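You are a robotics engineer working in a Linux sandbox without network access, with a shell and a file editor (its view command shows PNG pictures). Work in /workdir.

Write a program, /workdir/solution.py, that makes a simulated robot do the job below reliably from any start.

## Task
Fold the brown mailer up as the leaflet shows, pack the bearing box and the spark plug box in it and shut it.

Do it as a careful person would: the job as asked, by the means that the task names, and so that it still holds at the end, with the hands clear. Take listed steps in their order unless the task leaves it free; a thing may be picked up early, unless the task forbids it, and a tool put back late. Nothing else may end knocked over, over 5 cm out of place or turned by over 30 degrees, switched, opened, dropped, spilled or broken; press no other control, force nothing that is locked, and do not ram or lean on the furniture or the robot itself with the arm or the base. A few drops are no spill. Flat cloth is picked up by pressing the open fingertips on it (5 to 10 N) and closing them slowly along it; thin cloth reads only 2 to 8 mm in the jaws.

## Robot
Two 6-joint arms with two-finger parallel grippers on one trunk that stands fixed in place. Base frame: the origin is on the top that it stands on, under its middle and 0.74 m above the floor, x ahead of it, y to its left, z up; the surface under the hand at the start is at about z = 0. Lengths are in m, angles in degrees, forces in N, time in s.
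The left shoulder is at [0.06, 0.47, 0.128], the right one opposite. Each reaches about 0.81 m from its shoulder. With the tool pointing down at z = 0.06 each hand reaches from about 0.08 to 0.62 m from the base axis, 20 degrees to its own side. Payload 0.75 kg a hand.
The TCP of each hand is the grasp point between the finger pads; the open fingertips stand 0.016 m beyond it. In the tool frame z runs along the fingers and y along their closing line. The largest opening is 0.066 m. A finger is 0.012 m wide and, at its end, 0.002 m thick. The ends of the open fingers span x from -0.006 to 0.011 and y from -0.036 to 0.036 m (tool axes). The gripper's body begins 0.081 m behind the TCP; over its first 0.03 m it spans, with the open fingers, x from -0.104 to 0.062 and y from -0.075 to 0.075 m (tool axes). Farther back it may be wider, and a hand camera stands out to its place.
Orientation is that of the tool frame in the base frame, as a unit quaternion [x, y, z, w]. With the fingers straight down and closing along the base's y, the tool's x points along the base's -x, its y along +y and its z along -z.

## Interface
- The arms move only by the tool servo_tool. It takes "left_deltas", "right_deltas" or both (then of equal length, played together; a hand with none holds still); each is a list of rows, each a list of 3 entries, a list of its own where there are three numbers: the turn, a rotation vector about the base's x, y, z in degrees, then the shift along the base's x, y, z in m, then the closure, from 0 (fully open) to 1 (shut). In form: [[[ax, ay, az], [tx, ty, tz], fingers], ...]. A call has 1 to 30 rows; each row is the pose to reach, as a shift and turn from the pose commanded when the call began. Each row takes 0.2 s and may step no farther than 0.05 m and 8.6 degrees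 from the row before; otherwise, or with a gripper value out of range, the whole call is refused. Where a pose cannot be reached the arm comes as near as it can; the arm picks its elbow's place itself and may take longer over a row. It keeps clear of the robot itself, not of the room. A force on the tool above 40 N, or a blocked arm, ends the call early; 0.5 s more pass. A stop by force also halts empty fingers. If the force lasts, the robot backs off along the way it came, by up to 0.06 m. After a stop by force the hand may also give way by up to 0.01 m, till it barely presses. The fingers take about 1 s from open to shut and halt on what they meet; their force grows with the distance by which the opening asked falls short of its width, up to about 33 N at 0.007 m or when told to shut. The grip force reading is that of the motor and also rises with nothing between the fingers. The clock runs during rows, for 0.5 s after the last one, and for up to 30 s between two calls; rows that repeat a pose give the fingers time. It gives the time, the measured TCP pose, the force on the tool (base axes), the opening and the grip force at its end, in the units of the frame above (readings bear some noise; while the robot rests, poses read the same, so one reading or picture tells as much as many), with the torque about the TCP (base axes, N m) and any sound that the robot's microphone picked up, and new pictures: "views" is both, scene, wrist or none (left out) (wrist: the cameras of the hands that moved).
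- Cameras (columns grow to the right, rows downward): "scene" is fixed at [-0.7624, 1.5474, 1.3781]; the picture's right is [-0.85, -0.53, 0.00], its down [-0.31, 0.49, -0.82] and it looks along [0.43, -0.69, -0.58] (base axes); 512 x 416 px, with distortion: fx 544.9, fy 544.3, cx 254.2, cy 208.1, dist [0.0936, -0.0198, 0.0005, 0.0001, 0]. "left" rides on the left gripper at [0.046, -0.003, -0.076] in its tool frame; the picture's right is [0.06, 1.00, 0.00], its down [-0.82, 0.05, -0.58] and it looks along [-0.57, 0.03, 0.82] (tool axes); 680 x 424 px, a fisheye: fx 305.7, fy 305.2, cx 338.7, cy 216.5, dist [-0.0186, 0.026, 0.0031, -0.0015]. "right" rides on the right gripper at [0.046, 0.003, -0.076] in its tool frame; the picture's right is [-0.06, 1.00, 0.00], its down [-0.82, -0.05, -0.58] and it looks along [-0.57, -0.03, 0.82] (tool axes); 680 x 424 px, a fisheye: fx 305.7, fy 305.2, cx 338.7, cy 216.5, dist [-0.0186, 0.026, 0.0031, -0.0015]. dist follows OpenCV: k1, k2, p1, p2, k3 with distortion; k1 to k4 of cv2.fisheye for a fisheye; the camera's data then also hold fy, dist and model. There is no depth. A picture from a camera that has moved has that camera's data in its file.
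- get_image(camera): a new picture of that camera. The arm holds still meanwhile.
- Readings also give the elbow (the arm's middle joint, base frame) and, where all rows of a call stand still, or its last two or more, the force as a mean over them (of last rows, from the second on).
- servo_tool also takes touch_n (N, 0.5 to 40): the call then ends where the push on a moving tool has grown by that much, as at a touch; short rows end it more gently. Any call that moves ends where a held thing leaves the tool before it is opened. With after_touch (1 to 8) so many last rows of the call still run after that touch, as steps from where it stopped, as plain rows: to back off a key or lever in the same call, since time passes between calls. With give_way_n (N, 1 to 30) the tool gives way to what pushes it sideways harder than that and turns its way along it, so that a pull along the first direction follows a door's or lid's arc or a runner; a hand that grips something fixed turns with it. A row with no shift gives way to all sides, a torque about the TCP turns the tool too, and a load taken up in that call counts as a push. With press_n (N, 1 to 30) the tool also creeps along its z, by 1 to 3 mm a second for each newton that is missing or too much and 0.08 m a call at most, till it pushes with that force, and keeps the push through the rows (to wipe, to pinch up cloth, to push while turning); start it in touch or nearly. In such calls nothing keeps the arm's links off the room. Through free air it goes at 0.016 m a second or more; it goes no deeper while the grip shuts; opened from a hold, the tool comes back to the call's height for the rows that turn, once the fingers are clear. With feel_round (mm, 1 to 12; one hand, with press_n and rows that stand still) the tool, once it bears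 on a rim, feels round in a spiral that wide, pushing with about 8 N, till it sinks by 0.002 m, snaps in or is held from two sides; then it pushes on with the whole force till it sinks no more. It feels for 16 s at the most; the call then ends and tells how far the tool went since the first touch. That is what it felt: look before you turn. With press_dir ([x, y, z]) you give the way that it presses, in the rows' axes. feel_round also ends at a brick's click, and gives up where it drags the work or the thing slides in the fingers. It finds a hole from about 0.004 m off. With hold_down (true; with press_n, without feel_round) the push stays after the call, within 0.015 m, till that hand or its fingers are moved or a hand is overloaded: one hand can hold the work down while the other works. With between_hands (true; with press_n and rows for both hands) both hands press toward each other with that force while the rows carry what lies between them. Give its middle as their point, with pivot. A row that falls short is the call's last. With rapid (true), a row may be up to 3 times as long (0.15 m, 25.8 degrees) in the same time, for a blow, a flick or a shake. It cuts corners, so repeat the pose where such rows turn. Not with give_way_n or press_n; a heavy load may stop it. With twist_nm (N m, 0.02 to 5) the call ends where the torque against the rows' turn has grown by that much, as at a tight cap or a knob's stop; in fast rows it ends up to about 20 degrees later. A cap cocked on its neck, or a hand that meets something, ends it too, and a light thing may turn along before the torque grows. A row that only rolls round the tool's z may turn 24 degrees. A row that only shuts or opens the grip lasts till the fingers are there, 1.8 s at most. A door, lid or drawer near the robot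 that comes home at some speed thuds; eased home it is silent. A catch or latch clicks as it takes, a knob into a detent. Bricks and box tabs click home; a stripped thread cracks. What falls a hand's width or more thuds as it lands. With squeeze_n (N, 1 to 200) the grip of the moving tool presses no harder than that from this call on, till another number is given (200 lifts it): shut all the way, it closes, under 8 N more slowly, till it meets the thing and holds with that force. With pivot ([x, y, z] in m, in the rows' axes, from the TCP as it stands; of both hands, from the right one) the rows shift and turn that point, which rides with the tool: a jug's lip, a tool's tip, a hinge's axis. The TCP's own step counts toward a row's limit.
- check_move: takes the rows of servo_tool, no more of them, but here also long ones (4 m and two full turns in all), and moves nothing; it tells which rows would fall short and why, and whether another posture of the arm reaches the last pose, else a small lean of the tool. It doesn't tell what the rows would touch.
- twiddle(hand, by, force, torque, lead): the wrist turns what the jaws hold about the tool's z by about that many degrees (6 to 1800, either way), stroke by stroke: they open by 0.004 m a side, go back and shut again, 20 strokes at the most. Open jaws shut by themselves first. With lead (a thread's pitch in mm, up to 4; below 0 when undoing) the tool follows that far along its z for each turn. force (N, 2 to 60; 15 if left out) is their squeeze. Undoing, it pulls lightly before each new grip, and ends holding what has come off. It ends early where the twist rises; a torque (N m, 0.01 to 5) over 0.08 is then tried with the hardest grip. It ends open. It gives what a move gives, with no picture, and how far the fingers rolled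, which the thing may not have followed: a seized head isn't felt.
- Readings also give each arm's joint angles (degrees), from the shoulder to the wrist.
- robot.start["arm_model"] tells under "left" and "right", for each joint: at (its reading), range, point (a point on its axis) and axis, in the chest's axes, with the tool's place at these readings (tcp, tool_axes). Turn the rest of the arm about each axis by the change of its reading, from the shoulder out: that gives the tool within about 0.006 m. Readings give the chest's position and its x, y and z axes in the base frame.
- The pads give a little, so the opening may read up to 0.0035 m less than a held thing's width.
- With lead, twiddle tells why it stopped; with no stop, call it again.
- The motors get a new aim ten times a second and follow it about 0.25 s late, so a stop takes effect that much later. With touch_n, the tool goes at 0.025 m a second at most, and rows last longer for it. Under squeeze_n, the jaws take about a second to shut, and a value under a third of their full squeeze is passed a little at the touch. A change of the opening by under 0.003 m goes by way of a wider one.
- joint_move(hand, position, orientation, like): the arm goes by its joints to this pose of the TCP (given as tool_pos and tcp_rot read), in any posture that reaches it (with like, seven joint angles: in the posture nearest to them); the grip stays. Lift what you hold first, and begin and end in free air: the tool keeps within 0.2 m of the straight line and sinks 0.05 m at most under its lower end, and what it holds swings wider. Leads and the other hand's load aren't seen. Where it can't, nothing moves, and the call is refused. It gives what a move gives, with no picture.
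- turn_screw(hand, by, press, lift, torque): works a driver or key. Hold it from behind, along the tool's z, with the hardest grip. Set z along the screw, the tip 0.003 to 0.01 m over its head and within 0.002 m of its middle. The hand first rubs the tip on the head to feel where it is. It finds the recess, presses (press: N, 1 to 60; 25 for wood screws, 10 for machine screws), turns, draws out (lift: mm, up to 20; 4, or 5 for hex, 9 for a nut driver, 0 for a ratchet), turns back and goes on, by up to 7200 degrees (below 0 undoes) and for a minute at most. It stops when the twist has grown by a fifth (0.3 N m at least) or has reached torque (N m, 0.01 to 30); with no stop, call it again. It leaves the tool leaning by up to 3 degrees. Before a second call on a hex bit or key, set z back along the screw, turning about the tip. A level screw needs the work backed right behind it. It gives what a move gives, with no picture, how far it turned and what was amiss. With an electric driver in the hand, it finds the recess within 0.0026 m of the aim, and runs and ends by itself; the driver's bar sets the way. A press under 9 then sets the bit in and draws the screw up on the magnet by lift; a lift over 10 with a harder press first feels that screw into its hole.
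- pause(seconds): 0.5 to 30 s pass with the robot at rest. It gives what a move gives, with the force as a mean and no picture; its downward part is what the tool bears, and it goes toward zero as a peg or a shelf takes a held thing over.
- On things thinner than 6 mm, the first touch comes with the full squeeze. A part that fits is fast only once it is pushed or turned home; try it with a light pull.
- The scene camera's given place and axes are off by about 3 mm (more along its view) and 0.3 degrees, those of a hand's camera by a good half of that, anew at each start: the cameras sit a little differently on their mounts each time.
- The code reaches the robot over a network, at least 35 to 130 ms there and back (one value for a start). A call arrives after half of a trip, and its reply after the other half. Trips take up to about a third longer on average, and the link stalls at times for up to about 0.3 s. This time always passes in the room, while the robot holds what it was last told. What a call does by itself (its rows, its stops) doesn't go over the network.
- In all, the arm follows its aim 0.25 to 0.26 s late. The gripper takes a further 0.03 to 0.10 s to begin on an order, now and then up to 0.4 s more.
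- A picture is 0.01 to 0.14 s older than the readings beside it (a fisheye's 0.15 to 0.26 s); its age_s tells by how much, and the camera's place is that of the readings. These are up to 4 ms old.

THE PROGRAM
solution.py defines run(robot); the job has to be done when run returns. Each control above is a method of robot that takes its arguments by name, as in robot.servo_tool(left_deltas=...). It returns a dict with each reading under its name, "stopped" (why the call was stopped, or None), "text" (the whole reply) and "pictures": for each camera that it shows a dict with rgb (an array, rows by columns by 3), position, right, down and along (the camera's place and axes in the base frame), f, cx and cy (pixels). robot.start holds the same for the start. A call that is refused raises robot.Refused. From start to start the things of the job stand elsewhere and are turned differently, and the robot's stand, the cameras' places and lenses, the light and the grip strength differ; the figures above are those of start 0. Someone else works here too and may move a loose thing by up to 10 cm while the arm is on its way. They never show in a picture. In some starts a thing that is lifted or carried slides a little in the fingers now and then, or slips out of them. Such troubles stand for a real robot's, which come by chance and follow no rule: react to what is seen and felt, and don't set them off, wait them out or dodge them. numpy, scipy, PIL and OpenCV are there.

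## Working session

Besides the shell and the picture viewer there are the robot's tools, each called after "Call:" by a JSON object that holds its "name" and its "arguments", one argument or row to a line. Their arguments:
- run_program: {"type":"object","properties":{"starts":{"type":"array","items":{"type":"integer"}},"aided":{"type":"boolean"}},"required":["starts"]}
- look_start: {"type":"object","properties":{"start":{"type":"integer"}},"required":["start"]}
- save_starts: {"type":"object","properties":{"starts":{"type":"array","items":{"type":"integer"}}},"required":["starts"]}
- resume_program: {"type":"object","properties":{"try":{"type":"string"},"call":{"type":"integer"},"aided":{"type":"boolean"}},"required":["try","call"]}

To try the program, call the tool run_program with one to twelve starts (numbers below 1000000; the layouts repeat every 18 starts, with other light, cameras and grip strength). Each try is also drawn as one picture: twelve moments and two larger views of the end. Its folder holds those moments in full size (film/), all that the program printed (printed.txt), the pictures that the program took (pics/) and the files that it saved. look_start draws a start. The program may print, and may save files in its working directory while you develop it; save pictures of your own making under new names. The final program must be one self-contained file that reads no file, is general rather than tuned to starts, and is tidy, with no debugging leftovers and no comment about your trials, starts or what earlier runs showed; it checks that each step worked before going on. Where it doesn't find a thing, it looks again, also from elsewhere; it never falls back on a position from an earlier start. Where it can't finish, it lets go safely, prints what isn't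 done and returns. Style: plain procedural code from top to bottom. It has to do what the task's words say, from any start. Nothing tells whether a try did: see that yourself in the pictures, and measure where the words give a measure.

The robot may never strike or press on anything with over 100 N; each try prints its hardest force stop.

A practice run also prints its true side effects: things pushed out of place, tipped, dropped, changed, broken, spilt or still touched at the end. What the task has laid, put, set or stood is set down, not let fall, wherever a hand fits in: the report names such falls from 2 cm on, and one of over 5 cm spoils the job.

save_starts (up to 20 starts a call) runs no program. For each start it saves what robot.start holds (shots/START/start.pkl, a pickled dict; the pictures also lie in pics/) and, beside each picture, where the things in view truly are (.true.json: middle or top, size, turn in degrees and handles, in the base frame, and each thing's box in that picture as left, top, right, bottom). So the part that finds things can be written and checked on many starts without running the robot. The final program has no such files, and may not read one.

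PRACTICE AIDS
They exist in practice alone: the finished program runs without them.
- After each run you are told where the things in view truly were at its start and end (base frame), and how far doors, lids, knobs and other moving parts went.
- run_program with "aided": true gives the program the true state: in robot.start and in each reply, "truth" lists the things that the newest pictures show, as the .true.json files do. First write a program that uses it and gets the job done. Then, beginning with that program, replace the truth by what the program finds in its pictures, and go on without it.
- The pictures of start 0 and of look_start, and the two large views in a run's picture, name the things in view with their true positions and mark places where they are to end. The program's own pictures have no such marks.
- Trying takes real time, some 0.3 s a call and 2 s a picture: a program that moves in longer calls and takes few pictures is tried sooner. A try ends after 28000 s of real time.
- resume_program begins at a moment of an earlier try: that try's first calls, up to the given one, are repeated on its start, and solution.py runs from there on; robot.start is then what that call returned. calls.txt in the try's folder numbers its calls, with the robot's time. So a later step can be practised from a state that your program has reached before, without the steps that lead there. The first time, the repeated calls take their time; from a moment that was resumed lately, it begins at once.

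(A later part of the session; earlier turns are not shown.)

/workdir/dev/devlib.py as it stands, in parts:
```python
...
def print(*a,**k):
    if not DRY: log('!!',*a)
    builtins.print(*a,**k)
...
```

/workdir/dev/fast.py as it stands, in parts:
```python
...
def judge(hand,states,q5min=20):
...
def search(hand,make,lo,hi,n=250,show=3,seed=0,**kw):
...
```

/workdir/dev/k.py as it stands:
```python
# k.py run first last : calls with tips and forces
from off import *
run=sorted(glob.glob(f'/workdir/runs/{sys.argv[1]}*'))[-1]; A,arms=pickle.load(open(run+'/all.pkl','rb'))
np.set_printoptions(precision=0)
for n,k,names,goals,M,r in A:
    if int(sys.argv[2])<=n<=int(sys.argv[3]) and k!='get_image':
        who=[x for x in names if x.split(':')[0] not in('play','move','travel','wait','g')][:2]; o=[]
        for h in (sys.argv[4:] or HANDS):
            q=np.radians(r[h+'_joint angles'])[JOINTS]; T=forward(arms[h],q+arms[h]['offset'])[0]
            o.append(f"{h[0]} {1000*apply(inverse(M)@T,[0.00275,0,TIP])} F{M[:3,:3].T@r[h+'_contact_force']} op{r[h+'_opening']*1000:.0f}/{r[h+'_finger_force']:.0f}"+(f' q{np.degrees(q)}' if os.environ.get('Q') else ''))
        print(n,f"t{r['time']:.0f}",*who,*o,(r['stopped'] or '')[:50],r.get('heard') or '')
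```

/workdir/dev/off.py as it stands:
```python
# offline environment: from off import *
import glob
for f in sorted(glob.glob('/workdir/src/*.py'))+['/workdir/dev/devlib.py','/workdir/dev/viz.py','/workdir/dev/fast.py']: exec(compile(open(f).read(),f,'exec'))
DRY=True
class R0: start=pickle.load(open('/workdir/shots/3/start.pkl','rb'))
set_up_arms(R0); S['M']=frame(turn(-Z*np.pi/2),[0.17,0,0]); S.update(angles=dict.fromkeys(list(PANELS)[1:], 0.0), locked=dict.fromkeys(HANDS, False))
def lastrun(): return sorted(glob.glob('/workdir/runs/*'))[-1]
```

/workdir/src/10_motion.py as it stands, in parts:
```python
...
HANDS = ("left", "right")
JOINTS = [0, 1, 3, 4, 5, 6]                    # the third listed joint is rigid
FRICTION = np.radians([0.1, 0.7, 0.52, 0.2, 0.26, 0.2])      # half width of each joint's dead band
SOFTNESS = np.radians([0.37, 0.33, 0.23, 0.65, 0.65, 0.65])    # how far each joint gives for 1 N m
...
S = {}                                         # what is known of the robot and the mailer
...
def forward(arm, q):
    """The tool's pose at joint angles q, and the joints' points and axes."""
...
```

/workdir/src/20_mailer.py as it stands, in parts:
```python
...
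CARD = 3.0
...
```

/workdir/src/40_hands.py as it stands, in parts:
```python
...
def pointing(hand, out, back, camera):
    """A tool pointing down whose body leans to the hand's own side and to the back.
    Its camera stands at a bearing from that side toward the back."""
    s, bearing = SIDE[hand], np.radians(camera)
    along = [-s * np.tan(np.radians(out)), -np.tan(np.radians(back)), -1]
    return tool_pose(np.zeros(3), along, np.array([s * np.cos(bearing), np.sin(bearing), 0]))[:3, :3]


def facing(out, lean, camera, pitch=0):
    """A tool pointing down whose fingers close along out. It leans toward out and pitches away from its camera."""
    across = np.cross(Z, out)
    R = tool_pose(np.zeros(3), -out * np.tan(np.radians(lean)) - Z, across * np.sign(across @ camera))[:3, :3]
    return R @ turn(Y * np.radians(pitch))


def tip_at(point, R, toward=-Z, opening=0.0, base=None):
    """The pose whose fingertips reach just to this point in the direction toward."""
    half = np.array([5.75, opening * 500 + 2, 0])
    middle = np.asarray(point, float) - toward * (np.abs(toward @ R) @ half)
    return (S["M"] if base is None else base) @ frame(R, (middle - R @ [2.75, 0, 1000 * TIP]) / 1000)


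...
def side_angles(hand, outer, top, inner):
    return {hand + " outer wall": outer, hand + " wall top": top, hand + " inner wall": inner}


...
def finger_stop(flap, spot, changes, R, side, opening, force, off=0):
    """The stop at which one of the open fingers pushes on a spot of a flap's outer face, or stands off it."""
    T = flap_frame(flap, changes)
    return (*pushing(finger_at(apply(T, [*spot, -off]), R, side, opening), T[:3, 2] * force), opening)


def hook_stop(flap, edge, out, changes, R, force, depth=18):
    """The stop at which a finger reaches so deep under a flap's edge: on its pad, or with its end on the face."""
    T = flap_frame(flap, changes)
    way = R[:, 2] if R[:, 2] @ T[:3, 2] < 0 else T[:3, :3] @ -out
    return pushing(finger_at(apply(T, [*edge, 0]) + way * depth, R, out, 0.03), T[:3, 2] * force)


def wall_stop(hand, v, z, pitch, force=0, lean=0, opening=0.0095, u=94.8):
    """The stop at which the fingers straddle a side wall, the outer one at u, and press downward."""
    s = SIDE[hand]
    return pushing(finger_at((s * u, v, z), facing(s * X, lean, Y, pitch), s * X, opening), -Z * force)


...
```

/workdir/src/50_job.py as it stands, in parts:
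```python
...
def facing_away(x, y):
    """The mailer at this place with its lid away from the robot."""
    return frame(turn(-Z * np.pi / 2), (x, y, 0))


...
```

View /workdir/view/a.png

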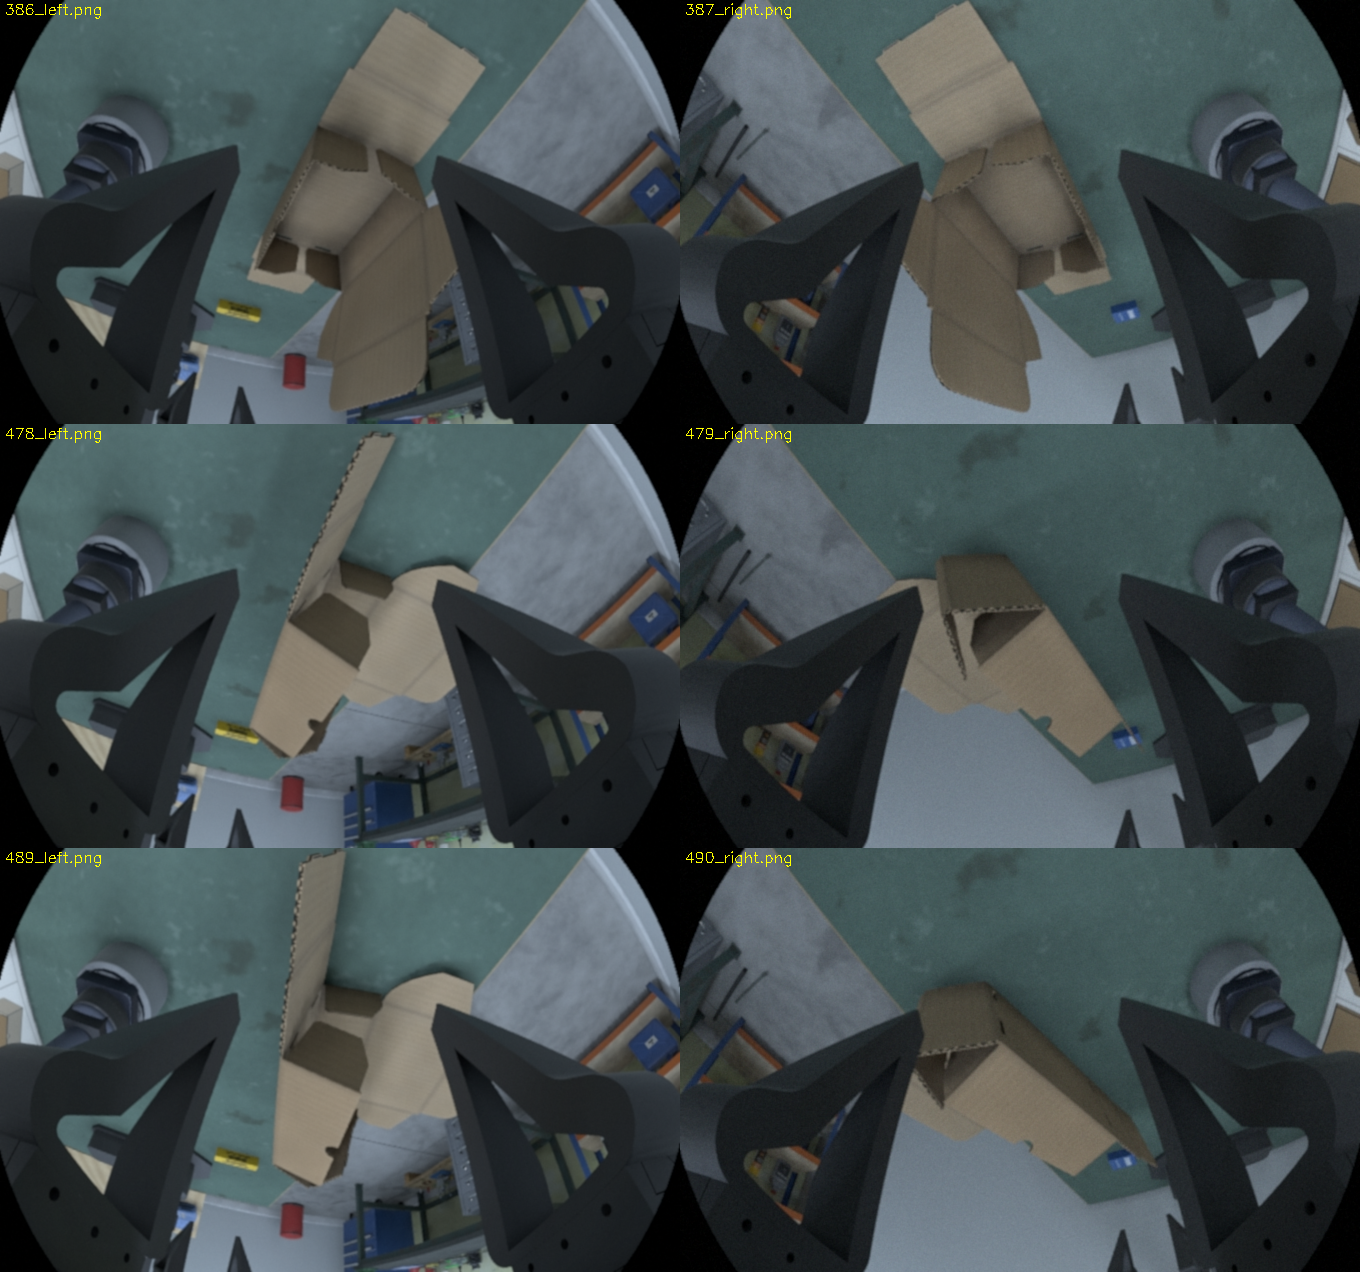

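```bash
cd /workdir; for r in 052 053 054 055 056 057 058; do echo "## $r"; tail -32 runs/${r}_start7/log.txt | cut -c1-170; done
```

```text
## 052
s n=452 t=787.8 [0.252, 0.0, 0.002] -94.0 0 bw=85 fw=85 lbe=82 lfe=100 lid=11 rbe=89 rfe=89 riw=57 row=88 rwt=91 | l:[-0.6 -0.1 -0.5] r:[-0.8 -7.9 -7.8]
     [ 77.9 -15.5  22.3] [-1.2, -3.3, 0.3] [88.1, 87.7, 55.8] [0.252, -0.003, 0.002] -94.0
          [] 40.0 0.0
     [ 79.4 -14.5  13.2] [0.8, 0.0, 2.7] [88.9, 93.4, 62.7] [0.252, 0.0, 0.002] -94.0
          [] 34.8 1.3
     [ 82.8 -15.4  13.4] [-3.4, -9.0, 0.0] [89.1, 93.5, 69.1] [0.252, 0.0, 0.002] -94.0
         0.026 [] 26.3 1.9
     [ 84.1 -14.8  13.8] [0.0, 0.2, 3.6] [89.0, 80.2, 88.3] [0.252, 0.001, 0.002] -94.0
         0.02 [] 20.400000000000002 5.9
Traceback (most recent call last):
  File "solution.py", line 640, in run
    try: _run(robot)
  File "solution.py", line 629, in run
    move(h,C(14,l,op),step=0.003,rest=2); W(op)
  File "solution.py", line 229, in move
    play({hand: fill(hand, stops, step, opening)}, **options)
  File "solution.py", line 207, in play
    raise Failed(reply["stopped"] or short[0])
<run_path>.Failed: stopped in row 3 (right hand): the held thing left the tool; the commanded pose is now the measured one

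crash n=464 t=797.3 [0.252, 0.003, 0.002] -94.0 0 bw=84 fw=84 lbe=82 lfe=100 llw=7 lid=12 rbe=90 rfe=90 riw=107 row=90 rwt=70 | l:[ 0.1 -0.9  1. ] r:[0. 0. 0.]
## 053
s n=452 t=798.6 [0.252, 0.003, 0.002] -94.0 0 bw=84 fw=84 lbe=82 lfe=100 llw=7 lid=12 riw=107 row=90 rwt=70 | l:[ 0.1 -0.9  1. ] r:[ -0.2 -10.9 -19. ]
     [ 88.3 -14.8  14.5] [-0.9, -1.9, -2.4] [89.7, 69.8, 107.1] [0.252, 0.003, 0.002] -94.0
         0.03 [] 30.3 0.1
     [ 88.1 -14.7  14.7] [1.2, 1.0, 0.5] [90.3, 68.9, 111.1] [0.252, 0.005, 0.002] -94.0
         0.0 [] 8.5 31.6
     [ 87.7 -14.6  14.7] [1.6, 3.5, 0.8] [89.8, 69.6, 108.5] [0.252, 0.005, 0.002] -94.0
         0.03 [] 30.3 0.0
free n=462 t=807.8 [0.252, 0.005, 0.002] -94.0 0 bw=84 fw=84 lbe=82 lfe=100 llw=7 lid=12 rbe=90 riw=108 row=90 rwt=70 | l:[ 0.  -0.9  1. ] r:[ 1.3  0.8 -3. ]
later n=466 t=828.6 [0.252, 0.005, 0.002] -94.0 0 bw=84 fw=84 lfe=100 llw=7 lid=12 rbe=90 riw=108 row=90 rwt=70 | l:[ 0.2 -1.1  1.4] r:[ 0.7  0.7 -1.6]
checkpoint c call 466 /workdir/runs/053_start7
## 054
     [91.1 -5.7 77.2] [-3.3, -5.1, -2.8] [89.8, 69.6, 108.3, 84.3, 84.0] [0.252, 0.004, 0.002] -94.0
          []
     [91.7 -7.  68.1] [-3.0, -4.3, -0.4] [89.8, 69.6, 108.3, 84.3, 84.0] [0.252, 0.004, 0.002] -94.0
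         3 []
     [91.9 -6.5 66.5] [1.6, 2.5, 10.8] [89.8, 70.1, 107.8, 84.3, 84.0] [0.252, 0.004, 0.002] -94.0
         10 []
     [92.2 -6.7 66.1] [-0.2, -2.5, 19.5] [89.8, 70.3, 107.6, 84.3, 84.0] [0.252, 0.004, 0.002] -94.0
         16 []
     [92.  -6.6 66.1] [1.9, 0.9, 29.8] [89.8, 70.4, 107.4, 84.3, 84.0] [0.252, 0.004, 0.002] -94.0
         22 []
Traceback (most recent call last):
  File "solution.py", line 636, in run
    try: _run(robot)
  File "solution.py", line 628, in run
    move(h,at(z,f),step=0.002,rest=4); W(f)
  File "solution.py", line 229, in move
    play({hand: fill(hand, stops, step, opening)}, **options)
  File "solution.py", line 207, in play
    raise Failed(reply["stopped"] or short[0])
<run_path>.Failed: stopped in row 4 (right hand): the force on the tool passed its limit at 42 N (the readings are from after the stop); the commanded pose is now the mea

crash n=487 t=861.3 [0.25, 0.004, 0.002] -94.0 0 bw=84 fw=84 lfe=100 lid=12 rbe=90 rfe=90 riw=108 row=90 rwt=70 | l:[ 0.2 -1.1  1.4] r:[0. 0. 0.]
## 055
     [83.7 -9.3 77. ] [0.0, 0.4, 0.2] [89.8, 69.6, 108.5, 84.3, 84.4] [0.252, 0.005, 0.002] -94.0
          [] []
     [ 86.6 -10.5  67.1] [-0.9, -2.6, 0.7] [89.8, 69.8, 108.3, 84.3, 84.4] [0.252, 0.004, 0.002] -94.0
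         3 [] []
     [ 86.5 -10.8  66.7] [-1.9, -5.5, 7.3] [89.8, 70.0, 108.0, 84.3, 84.4] [0.252, 0.004, 0.002] -94.0
         10 [] []
     [ 86.5 -11.   66.1] [-1.9, -3.5, 18.6] [89.8, 70.2, 107.8, 84.3, 84.4] [0.252, 0.004, 0.002] -94.0
         16 [] []
     [ 86.6 -10.7  66.1] [1.0, 3.7, 28.8] [89.7, 70.5, 107.4, 84.3, 84.4] [0.252, 0.004, 0.002] -94.0
         22 [] []
     [ 83.5 -10.5  76.8] [4.0, 14.0, 0.9] [89.7, 69.9, 107.8, 84.3, 84.4] [0.252, 0.004, 0.002] -94.0
          [] []
free n=487 t=857.9 [0.252, 0.004, 0.002] -94.0 0 bw=84 fw=84 lfe=100 llw=7 lid=12 rbe=90 rfe=90 riw=108 row=90 rwt=70 | l:[ 0.2 -1.1  1.5] r:[-0.6  0.9 -5.4]
later n=491 t=878.7 [0.252, 0.004, 0.002] -94.0 0 bw=84 fw=84 llw=7 lid=12 rbe=90 rfe=90 riw=108 row=90 rwt=70 | l:[ 0.2 -1.1  1.5] r:[ 0.2  1.1 -2.9]
checkpoint c call 491 /workdir/runs/055_start7
## 056
open tip [ 89.2 -14.8  26.5] F [ 3. -1. -1.] [89.8, 69.6, 108.5] tab [84.72, 3.17] op 24.4 0.1 [0.252, 0.005, 0.002] -94.0
4 tip [ 89.4 -14.5  26.6] F [ 2. -1.  0.] [89.8, 72.8, 107.4] tab [86.94, 2.76] op 8.5 23.0 [0.253, 0.005, 0.002] -94.0
down tip [ 93.2 -16.6  12.9] F [ 5. -2.  3.] [89.6, 82.0, 98.3] tab [86.8, 1.71] op 9.2 4.8 [0.252, 0.002, 0.002] -94.0 heard:click, click
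open tip [ 90.7 -15.7  22. ] F [-2.  1. -3.] [89.6, 81.8, 97.4] tab [85.58, 1.74] op 20.0 0.1 [0.252, 0.002, 0.002] -94.0
7 tip [ 90.2 -16.3  22.5] F [ 4. -2. -0.] [89.6, 82.0, 98.3] tab [86.8, 1.71] op 8.9 6.6 [0.252, 0.005, 0.002] -94.0
down tip [ 92.8 -17.6   8.9] F [-5.  1.  9.] [89.6, 82.5, 97.8] tab [86.79, 1.65] op 8.9 7.1 [0.251, 0.002, 0.002] -94.0
open tip [ 89.8 -15.8  23.4] F [-6.  1. -2.] [89.6, 82.4, 96.9] tab [85.68, 1.67] op 20.0 0.0 [0.251, 0.002, 0.002] -94.0
11 tip [ 89.3 -15.4  23.7] F [ 2.  1. -0.] [89.6, 82.5, 97.9] tab [86.91, 1.65] op 8.5 20.9 [0.251, 0.006, 0.002] -94.0
down tip [ 89.7 -15.9  21.6] F [-4. -0. 27.] [90.0, 82.8, 97.6] tab [86.9, 1.57] op 8.5 20.8 [0.251, 0.005, 0.002] -94.0
open tip [ 89.7 -14.4  21.9] F [-6.  2. -2.] [89.5, 83.1, 96.2] tab [85.67, 1.6] op 19.6 0.2 [0.25, 0.003, 0.002] -94.0
checkpoint a call 504 /workdir/runs/056_start7
12 lean 5 tip [ 89.8 -15.7  19.1] F [ 1. -0.  0.] [89.6, 83.4, 97.0] tab [86.89, 1.54] op 9.2 10.8 [0.251, 0.005, 0.004] -94.0
lean 0 tip [ 90.6 -15.2  19.7] F [2. 0. 0.] [89.7, 83.4, 97.0] tab [86.89, 1.53] op 8.9 9.9 [0.252, 0.004, 0.002] -94.0
lean -4 tip [ 91.4 -14.3  20.2] F [ 6. -2. -1.] [90.3, 83.4, 97.0] tab [86.89, 1.46] op 8.9 10.0 [0.252, 0.003, 0.003] -94.0
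lean -7 tip [ 90.4 -13.9  21.1] F [1. 0. 2.] [90.4, 83.4, 97.0] tab [86.89, 1.45] op 9.2 11.7 [0.252, 0.004, 0.003] -94.0
open tip [ 88.9 -15.3  18.8] F [-4. -0. -4.] [89.5, 83.1, 96.2] tab [85.67, 1.6] op 20.4 0.0 [0.253, 0.005, 0.002] -94.0
30 lean 5 tip [ 89.9 -15.   18.8] F [-3.  1.  0.] [89.6, 83.8, 96.7] tab [87.0, 1.49] op 8.5 32.4 [0.253, 0.006, 0.007] -94.0
lean 0 tip [ 91.7 -15.7  21. ] F [ 5. -2.  2.] [90.0, 84.2, 96.3] tab [86.99, 1.4] op 8.1 32.0 [0.252, 0.003, 0.003] -94.0
lean -4 tip [ 90.9 -15.3  22.1] F [10. -2.  0.] [90.3, 84.8, 95.6] tab [86.87, 1.29] op 8.5 31.9 [0.252, 0.003, 0.004] -94.0
lean -7 tip [ 90.  -14.2  22.6] F [ 0. -0.  4.] [90.4, 85.7, 94.8] tab [86.98, 1.18] op 8.9 31.9 [0.253, 0.005, 0.004] -94.0
open tip [ 89.1 -14.7  19. ] F [-12.   4.  -1.] [89.5, 85.0, 94.3] tab [85.65, 1.37] op 20.0 0.2 [0.253, 0.006, 0.002] -94.0
free n=530 t=895.3 [0.253, 0.006, 0.002] -94.0 0 bw=84 fw=84 lfe=100 lid=12 rbe=89 rfe=89 riw=94 row=90 rwt=85 | l:[ 0.2 -1.1  1.5] r:[ 0.3 -1.  -2.4]
checkpoint c call 530 /workdir/runs/056_start7
## 057
start n=534 t=896.6 [0.253, 0.006, 0.002] -94.0 0 bw=84 fw=84 lfe=100 llw=7 lid=12 rbe=89 rfe=89 riw=94 row=90 rwt=85 | l:[ 0.3 -1.1  1.4] r:[ 0.5 -0.5 -1.9]
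held n=541 t=907.1 [0.254, 0.006, 0.002] -94.0 0 bw=84 fw=84 lbe=82 lfe=100 lid=12 rbe=90 riw=95 row=90 rwt=85 | l:[ 0.3 -1.1  1.4] r:[ 0.  -0.9  0.1]
lifted tip [-217.7   -2.    31.6] F [ 1. -0. -2.] [3.7, 0.9, 1.0] tab [226.54, 12.34] op 30.0 0.0 [0.254, 0.005, 0.002] -94.0
 tip [-196.1   -0.6   12.3] F [-2.  0. -2.] [7.6, 1.9, 1.7] tab [225.14, 23.36] op 30.0 0.7 [0.254, 0.005, 0.002] -94.0
 tip [-76.6  -0.1 106. ] F [-2. -0. -2.] [90.4, 5.9, 4.3] tab [80.37, 134.07] op 30.3 0.2 [0.255, 0.005, 0.003] -95.0
raised tip [-196.8    4.   112.4] F [ 4.  7. -0.] [90.4, 1.4, 1.4] tab [89.08, 135.1] op 30.0 0.1 [0.255, 0.005, 0.002] -95.0
checkpoint r call 557 /workdir/runs/057_start7
 tip [-122.3  -14.2   81.8] F [ 1.  3. -0.] [80.4, 10.1, 19.9] tab [81.51, 130.32] op 40.0 0.1 [0.255, 0.005, 0.002] -95.0
 tip [-101.8  -15.3   78.5] F [2. 2. 2.] [91.1, 17.0, 25.7] tab [45.79, 117.1] op 39.6 0.0 [0.255, 0.005, 0.002] -95.0
 tip [-96.2 -15.5  71.3] F [-1.  3.  2.] [91.1, 30.0, 36.7] tab [29.46, 94.5] op 40.0 0.2 [0.255, 0.005, 0.002] -94.0
 tip [-96.2 -15.8  59.8] F [2. 4. 4.] [87.4, 68.1, 35.6] tab [27.27, 55.01] op 40.3 0.7 [0.255, 0.005, 0.002] -94.0
 tip [-95.  -16.3  55.6] F [ 3.  1. 13.] [89.1, 72.4, 40.1] tab [28.43, 43.2] op 40.7 2.6 [0.255, 0.005, 0.002] -94.0
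 tip [-102.1  -17.1   37.8] F [7. 3. 5.] [89.0, 92.1, 71.1] tab [68.0, 3.61] op 41.1 3.2 [0.255, 0.005, 0.002] -94.0
 tip [-87.2 -15.3  24.1] F [6. 2. 2.] [88.5, 89.0, 61.2] tab [54.91, 10.26] op 40.0 0.4 [0.255, 0.006, 0.002] -94.0
checkpoint p call 576 /workdir/runs/057_start7
 tip [-80.5 -16.3  11.3] F [1. 1. 3.] [88.8, 90.7, 65.6] tab [60.86, 6.68] op 34.0 0.1 [0.255, 0.006, 0.002] -94.0
   FAILED stopped in row 4 (left hand): the held thing left the tool; the commanded pose is now the measured one
0.026 tip [-85.6 -16.1  10.2] F [3. 1. 0.] [88.9, 82.1, 83.2] tab [70.32, 4.18] op 26.3 0.4 [0.255, 0.005, 0.002] -95.0
   FAILED stopped in row 6 (left hand): the held thing left the tool; the commanded pose is now the measured one
0.02 tip [-85.3 -14.9  12.1] F [-1. -1.  1.] [90.0, 79.8, 87.5] tab [72.48, 3.48] op 21.8 6.9 [0.256, 0.005, 0.002] -95.0
   FAILED stopped in row 3 (left hand): the held thing left the tool; the commanded pose is now the measured one
0.015 tip [-89.4 -13.3  12.2] F [ 1. -1. -0.] [89.8, 69.5, 109.3] tab [85.51, 3.16] op 15.2 0.1 [0.257, 0.003, 0.002] -95.0
0.011 tip [-90.  -16.9  11.1] F [-2. -3. -6.] [89.9, 69.3, 109.5] tab [85.51, 3.17] op 11.5 0.8 [0.256, 0.003, 0.002] -95.0
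up tip [-89.1 -15.9  25.2] F [ 5.  2. -2.] [89.9, 69.4, 109.3] tab [85.4, 3.16] op 22.6 0.1 [0.257, 0.003, 0.002] -95.0
pinch tip [-89.4 -15.5  25.3] F [ 1.  1. -1.] [89.9, 69.3, 109.6] tab [85.62, 3.16] op 10.0 3.2 [0.257, 0.003, 0.002] -95.0
down tip [-90.9 -18.5  13.8] F [3. 1. 3.] [89.9, 69.3, 109.7] tab [85.73, 3.16] op 10.0 3.9 [0.256, 0.004, 0.002] -94.0
up tip [-89.2 -15.3  25. ] F [ 2.  1. -2.] [89.9, 69.3, 109.6] tab [85.62, 3.16] op 21.8 0.0 [0.256, 0.004, 0.002] -94.0
pinch tip [-89.8 -15.1  25.3] F [3. 1. 0.] [90.2, 70.9, 109.2] tab [86.89, 2.94] op 8.5 22.1 [0.256, 0.003, 0.002] -94.0
down tip [-89.9 -15.1  24.6] F [-3. -1. 15.] [89.9, 77.2, 103.1] tab [86.91, 2.24] op 8.5 22.9 [0.256, 0.003, 0.002] -94.0
free n=610 t=1035.2 [0.259, 0.007, 0.002] -95.0 0 bw=84 fw=86 lbe=90 lfe=90 liw=102 llw=6 low=90 lwt=77 lid=11 rbe=90 rfe=90 riw=95 row=90 rwt=85 | l:[0.2 0.6 1.3] r:[3.2
checkpoint c call 610 /workdir/runs/057_start7
## 058
0.008 tip [-89.6 -15.8  27. ] F [ 4.  3. -0.] [90.1, 69.8, 110.2] tab [86.82, 3.07] op 8.5 13.2 [0.257, 0.003, 0.002] -95.0
down tip [-89.9 -15.9  24.3] F [-1. -0. 15.] [89.7, 80.5, 99.9] tab [86.94, 1.87] op 8.9 14.8 [0.257, 0.003, 0.002] -95.0 heard:click, click
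0.007 tip [-89.1 -14.6  26.6] F [4. 2. 1.] [90.2, 80.9, 99.5] tab [86.93, 1.77] op 8.5 19.6 [0.257, 0.003, 0.002] -95.0
down tip [-89.6 -14.8  25.4] F [ 1.  3. 17.] [89.9, 81.0, 99.4] tab [86.93, 1.79] op 8.5 19.3 [0.257, 0.003, 0.002] -94.0
0.008 tip [-89.2 -14.4  27.7] F [ 2.  2. -0.] [90.2, 81.2, 99.2] tab [86.93, 1.73] op 9.2 6.0 [0.256, 0.003, 0.002] -94.0
down tip [-92.1 -18.7  15.6] F [-1. -2.  5.] [89.6, 81.2, 99.2] tab [86.93, 1.8] op 9.2 6.7 [0.255, 0.005, 0.002] -94.0
0.006 tip [-89.4 -14.2  27.5] F [-1.  2. -0.] [90.2, 81.0, 99.3] tab [86.82, 1.76] op 8.5 19.7 [0.256, 0.003, 0.002] -94.0
down tip [-90.  -14.   26.5] F [-3. -0. 16.] [89.9, 81.1, 99.2] tab [86.82, 1.78] op 8.5 19.6 [0.256, 0.003, 0.002] -94.0
 tip [-87.9 -13.9  25.6] F [ 2.  2. -4.] [89.6, 81.1, 98.1] tab [85.59, 1.83] op 21.5 0.0 [0.256, 0.003, 0.002] -94.0
press tip [-90.3 -21.1  64.9] F [ 1.  3. 20.] [89.6, 81.1, 98.1] tab [85.59, 1.83] op 0.0 24.9 [0.256, 0.003, 0.002] -94.0
 tip [-86.2 -19.7  80.6] F [ 3.  3. -3.] [89.6, 81.1, 98.1] tab [85.59, 1.83] op 0.0 25.0 [0.256, 0.003, 0.002] -94.0
free n=630 t=1069.2 [0.258, 0.008, 0.002] -94.0 0 bw=84 fw=85 lbe=90 lfe=90 liw=98 llw=6 low=90 lwt=81 lid=11 rbe=90 rfe=90 riw=95 row=90 rwt=84 | l:[ 0.1 -0.2  0.4] r:[2
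checkpoint c call 630 /workdir/runs/058_start7
```

```bash
cd /workdir/dev; Q=1 python3 k.py 065_start8 88 96 left;  Q=1 python3 k.py 065_start8 128 148 left | cut -c1-170; cat > t20.py <<'E'
from off import *
for run in ['065_start3','065_start8','064_start7']:
    A,arms=pickle.load(open(f'/workdir/runs/{run}/all.pkl','rb'))[:2] if run[:3]=='065' else (None,None)
    if A is None: continue
    for h in HANDS:
        TT=[]
        for n,k,names,goals,M,r in A:
            if k=='servo_tool' and goals[h][2,3]>0.05 and any(x.startswith(('travel','take_pict')) for x in names):
                q=np.radians(r[h+'_joint angles'])[JOINTS]; T,p,ax=forward(arms[h],q)
                t=np.cross(ax,p[4]-p)@r[h+'_contact_force']; t[3:]=ax[3:]@r[h+'_wrist_torque']; TT.append(t)
        TT=np.array(TT); print(run,h,len(TT),np.percentile(abs(TT),[50,80,95],axis=0).round(2).tolist())
print(FRICTION/SOFTNESS)
E
python3 t20.py
```

```text
88 t210 slide_blank:613 place:629 l [-176.    1.   59.] F[-1.  1. -2.] op0/24 q[  74.   -8.  132.    1.   47. -122.]  
89 t212 go:611 slide_blank:614 l [-177.   -1.   11.] F[-5. -1. -3.] op0/24 q[  75.   -2.  136.    2.   36. -123.]  
90 t213 go:611 slide_blank:615 l [-178.   -1.    5.] F[-10.  -2.  21.] op0/24 q[  75.   -1.  137.    2.   35. -123.]  
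91 t216 go:611 slide_blank:616 l [-227.  -25.    5.] F[ 2.  7. 12.] op0/24 q[  77.  -11.  148.    1.   33. -119.]  
92 t218 go:611 slide_blank:617 l [-227.  -27.   15.] F[ 4.  3. -3.] op0/24 q[  78.  -12.  147.    1.   36. -119.]  
93 t220 go:611 slide_blank:618 l [-226.  -26.   58.] F[ 3.  1. -6.] op0/24 q[  78.  -19.  142.   -0.   48. -118.]  
94 t225 take_pictures:376 look:391 l [-132.   33.  178.] F[-2. -1. -2.] op66/0 q[ 75. -10. 109.  -3.  82. -32.]  
129 t320 slide_blank:613 place:629 l [-175.   -1.   61.] F[ 2. -1.  1.] op0/23 q[  77.  -18.  140.    1.   48. -119.]  
130 t322 go:611 slide_blank:614 l [-176.   -0.   11.] F[-5.  1. -2.] op0/23 q[  77.  -10.  146.    1.   35. -120.]  
131 t324 go:611 slide_blank:615 l [-177.   -2.    6.] F[1. 0. 0.] op0/0 q[  77.  -10.  146.    2.   34. -121.] stopped in row 5 (left hand): the force on the too 
132 t326 withdraw:559 carry_out:1073 l [-176.   -2.    8.] F[ 2. -1. -3.] op25/0 q[  77.  -10.  146.    2.   34. -121.]  
133 t327 withdraw:559 carry_out:1073 l [-176.   -1.    8.] F[2. 1. 8.] op25/0 q[  77.  -10.  146.    1.   34. -120.]  
134 t330 withdraw:560 carry_out:1073 l [-179.   -2.  113.] F[ 0.  1. -2.] op25/0 q[  77.  -24.  134.   -1.   61. -117.]  
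135 t332 withdraw:559 carry_out:1073 l [-179.   -2.  113.] F[-1. -0. -2.] op25/0 q[  77.  -24.  134.   -1.   61. -117.]  
136 t335 withdraw:560 carry_out:1073 l [-178.   -2.  114.] F[ 0.  1. -2.] op25/0 q[  77.  -24.  134.   -1.   61. -117.]  
137 t341 take_pictures:376 look:391 l [-137.   28.  179.] F[3. 2. 4.] op66/0 q[ 74. -11. 109.  -3.  82. -31.]  
141 t346 slide_blank:613 place:629 l [-173.   -0.   59.] F[7. 2. 2.] op0/24 q[  77.  -16.  139.    0.   47. -118.]  
142 t348 go:611 slide_blank:614 l [-176.    0.   10.] F[-1. -3. -2.] op0/24 q[  77.   -8.  144.    2.   35. -121.]  
143 t350 go:611 slide_blank:615 l [-177.   -0.    5.] F[-14.  -3.  23.] op0/24 q[  77.   -7.  144.    2.   34. -121.]  
144 t354 go:611 slide_blank:616 l [-191.   98.    5.] F[ 5.  3. 14.] op0/24 q[  54.   -2.  139.    9.   36. -149.]  
145 t356 go:611 slide_blank:617 l [-192.   98.   15.] F[ 4.  2. -2.] op0/25 q[  54.   -4.  138.    8.   39. -148.]  
146 t358 go:611 slide_blank:618 l [-194.   98.   58.] F[-1. -4. -4.] op0/24 q[  54.  -10.  134.    6.   49. -146.]  
147 t362 take_pictures:376 look:391 l [-145.  -21.  124.] F[-2. -1. -8.] op66/0 q[ 63. -10. 119.   0.  67. -67.]  
148 t367 take_pictures:376 look:391 l [-132.  -47.  182.] F[ 1. -1.  0.] op66/0 q[ 70. -10. 108.  -4.  81.  -3.]  
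065_start3 left 14 [[0.16, 0.41, 0.36, 0.05, 0.14, 0.03], [0.33, 0.7, 1.35, 0.08, 0.35, 0.04], [0.38, 0.99, 1.43, 0.1, 0.39, 0.06]]
065_start3 right 14 [[0.17, 0.35, 0.84, 0.04, 0.27, 0.03], [0.33, 0.83, 1.26, 0.08, 0.29, 0.05], [0.48, 1.22, 1.52, 0.09, 0.41, 0.06]]
065_start8 left 82 [[0.19, 1.07, 1.19, 0.07, 0.34, 0.02], [0.33, 2.31, 1.99, 0.1, 0.4, 0.06], [0.5, 2.85, 2.53, 0.12, 0.42, 0.08]]
065_start8 right 94 [[0.22, 0.99, 0.91, 0.08, 0.22, 0.03], [0.38, 2.13, 1.7, 0.11, 0.35, 0.06], [0.53, 2.83, 2.21, 0.13, 0.38, 0.08]]
[0.27  2.121 2.261 0.308 0.4   0.308]
```

```bash
cd /workdir/dev; cat viz.py | head -60; cat > t21.py <<'E'
from off import *
S['M']=facing_away(0.25,0); h='right'; o='left'; s=1
A=dict(S['angles']); A.update({'front wall':85,'back wall':85,'lid':12,**{f'{x} {e} ear':88 for x in HANDS for e in('front','back')}}); S['angles']=A
A2={**A,**side_angles(h,90,80,60)}
flap='right inner wall'
def on(top,inner,depth): return finger_stop(flap,(163.2+depth,-15),side_angles(h,90,top,inner),facing(X,15,Y,12),-X,0.04,0,1)[0]
others=[(on(20,35,17),0.04),(on(92,35,17),0.04),(on(88,50,38),0.04)]+[(wall_stop(h,-15,z,8,0,l,op,96)[0],op) for z,l,op in((22,8,0.04),(14,0,0.034),(14,-4,0.02),(14,-4,0.015),(30,0,0.01))]
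others+=[(hook_stop(flap,(224.5,0),X,side_angles(h,70,12,50),facing(X,38,-Y,5),0)[0],0.03)]
def make(u,v,out,back,cam):
    P=tip_at((u,v,CARD),pointing(o,out,back,cam))
    return [(P,0.0,A2,p,op) for p,op in others]
print(judge(o,make(-10,-5,20,-8,100))[0])
search(o,make,[-60,-30,5,-25,-180],[0,30,35,15,180],n=300)
E
time python3 t21.py
```

```text
# DEV: clearance + drawing (mm, mailer frame)
from scipy.spatial import ConvexHull
def _box(x,y,z): return np.array([(a,b,c) for a in x for b in y for c in z],float)
def grip_parts(o):
    P_={}
    for s in (1,-1):
        f=np.concatenate([_box(x,[s*(o/2+y[0]),s*(o/2+y[1])],[z]) for z,x,y in ((16,(-3,8.5),(0,2)),(-20,(-17,15),(3.5,19)),(-45,(-26,22),(6,25)))])
        P_['finger%+d'%s]=f; P_['root%+d'%s]=_box((-26,27),(s*(o/2+6),s*(o/2+25)),(-36,-81))
    P_.update(rail=_box((-28,25),(-75,75),(-102,-81)),motor=_box((-40,15),(-30,30),(-135,-95)),bracket=_box((-112,-40),(-22,22),(-135,-97)),cam=_box((25,62),(-13,13),(-93,-73)),wrist=_box((-38,38),(-38,38),(-225,-135)))
    return P_
def to_mm(T):
    T=inverse(S['M'])@T; T[:3,3]*=1000; return T
def _rod(a,b,r):
    z=unit(b-a); x=unit(np.cross(z,[0.3,0.2,1])); y=np.cross(z,x)
    return np.array([p+r*(np.cos(t)*x+np.sin(t)*y) for p in (a,b) for t in np.arange(8)*np.pi/4])
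def arm_solids(hand,pose=None,opening=None):
    arm=S[hand]; q=arm['q']+arm['offset']; bad=0
    if pose is not None: q,bad=solve_joints(arm,pose,q)
    T,pts,_=forward(arm,q); o=(arm['opening'] if opening is None else opening)*1000
    G={k:apply(to_mm(T),v) for k,v in grip_parts(o).items()}; pts=apply(inverse(S['M']),pts)*1000
    G['forearm']=_rod(pts[2],pts[4],28)
    return G,q,bad
def mailer_solids(ang):
    F=panel_frames(ang); return {n:apply(F[n],[(u,v,z) for z in (0,3) for u,v in PANELS[n][3]]) for n in PANELS}
def mast_solids():
    f=lambda p:apply(inverse(S['M']),p)*1000
    return {'leaflet':f(np.array([(0.465+0.58*z+d,y,z) for y in (-0.3,0.2) for z in (0,0.27) for d in (0,0.1)])),'mastfoot':_rod(f([0,0,0.004]),f([0,0,0.09]),48),'mast':_rod(f([0,0,0.09]),f([-0.08,0,0.5]),30)}
def _hull(P_):
    h=ConvexHull(P_); E=set()
    for i,(s,nb) in enumerate(zip(h.simplices,h.neighbors)):
        for k in range(3):
            if h.equations[i,:3]@h.equations[nb[k],:3]<0.9999: E.add(tuple(sorted(np.delete(s,k))))
    pts=np.concatenate([np.linspace(P_[a],P_[b],int(np.linalg.norm(P_[a]-P_[b])/4)+2) for a,b in E])
    return h,pts,E
def gaps(A,B,lim=15):
    HA={k:_hull(v) for k,v in A.items()}; HB={k:_hull(v) for k,v in B.items()}; out={}
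    sd=lambda h,p:(p@h.equations[:,:3].T+h.equations[:,3]).max(1).min()
    for b,(hb,pb,_) in HB.items():
        d,a=min((min(sd(ha,pb),sd(hb,pa)),a) for a,(ha,pa,_) in HA.items())
        if d<lim: out[b]=f'{a}:{d:.0f}'
    return out
def clear(hand,pose,opening,ang,other=None,lim=12):
    G,q,bad=arm_solids(hand,pose,opening); B={**mailer_solids(ang),**mast_solids()}
    if other: B.update({'o_'+k:v for k,v in arm_solids(*other)[0].items()})
    low=min((v[:,2].min(),k) for k,v in G.items() if 'finger' not in k)
    return f"q={np.degrees(q).round()} {'UNREACH %.0f'%(bad*1000) if bad>1e-3 else ''} low={low[1]}:{low[0]:.0f} {gaps(G,B,lim)}"
def draw(groups,views=((0,0),(90,0),(-35,35)),size=420,span=420,centre=(0,20,90),label=''):
    ims=[]
    for az,el in views:
        a,e=np.radians([az,el]); r=np.array([np.cos(a),np.sin(a),0]); f=np.array([-np.sin(a)*np.cos(e),np.cos(a)*np.cos(e),-np.sin(e)]); up=np.cross(r,f)
        im=np.full((size,size,3),245,np.uint8); zb=np.full((size,size),1e9); k=size/span; yy,xx=np.mgrid[:size,:size]
        pr=lambda p:np.c_[(p-centre)@r*k+size/2,size/2-(p-centre)@up*k,(p-centre)@f]
        for G,col in groups:
            for P_ in G.values():
                h=ConvexHull(P_); Q=pr(P_)
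                for s,eq in zip(h.simplices,h.equations):
                    if eq[:3]@f>-1e-3: continue
                    m=np.zeros((size,size),np.uint8); cv2.fillConvexPoly(m,(Q[s,:2]*16).astype(np.int32),1,8,4); m=m>0
                    c=np.linalg.lstsq(np.c_[Q[s,:2],np.ones(3)],Q[s,2],rcond=None)[0]; z=np.clip(c[0]*xx[m]+c[1]*yy[m]+c[2],Q[s,2].min(),Q[s,2].max())
                    w=z<zb[m]; Y_,X_=yy[m][w],xx[m][w]; zb[Y_,X_]=z[w]; im[Y_,X_]=np.array(col)*(0.6+0.4*abs(eq[:3]@unit([0.3,-0.5,0.8])))
(np.float64(-7.112867736816406), 'rail/rail*')
5.5 cam/rail* [-21. -18.  26.  -7. 180.] [ 67.  19. 111.  10.  23. 147.] [ 67.  19. 111.  10.  23. 147.]
5.5 cam/rail* [-21. -18.  26.  -6. 180.] [ 67.  19. 111.  12.  24. 145.] [ 67.  19. 111.  12.  24. 145.]
5.5 cam/rail* [-24. -16.  24.  -6. 180.] [ 67.  19. 110.   9.  27. 148.] [ 67.  19. 110.   9.  27. 148.]
real	0m8.312s
user	0m15.429s
sys	0m0.906s
```

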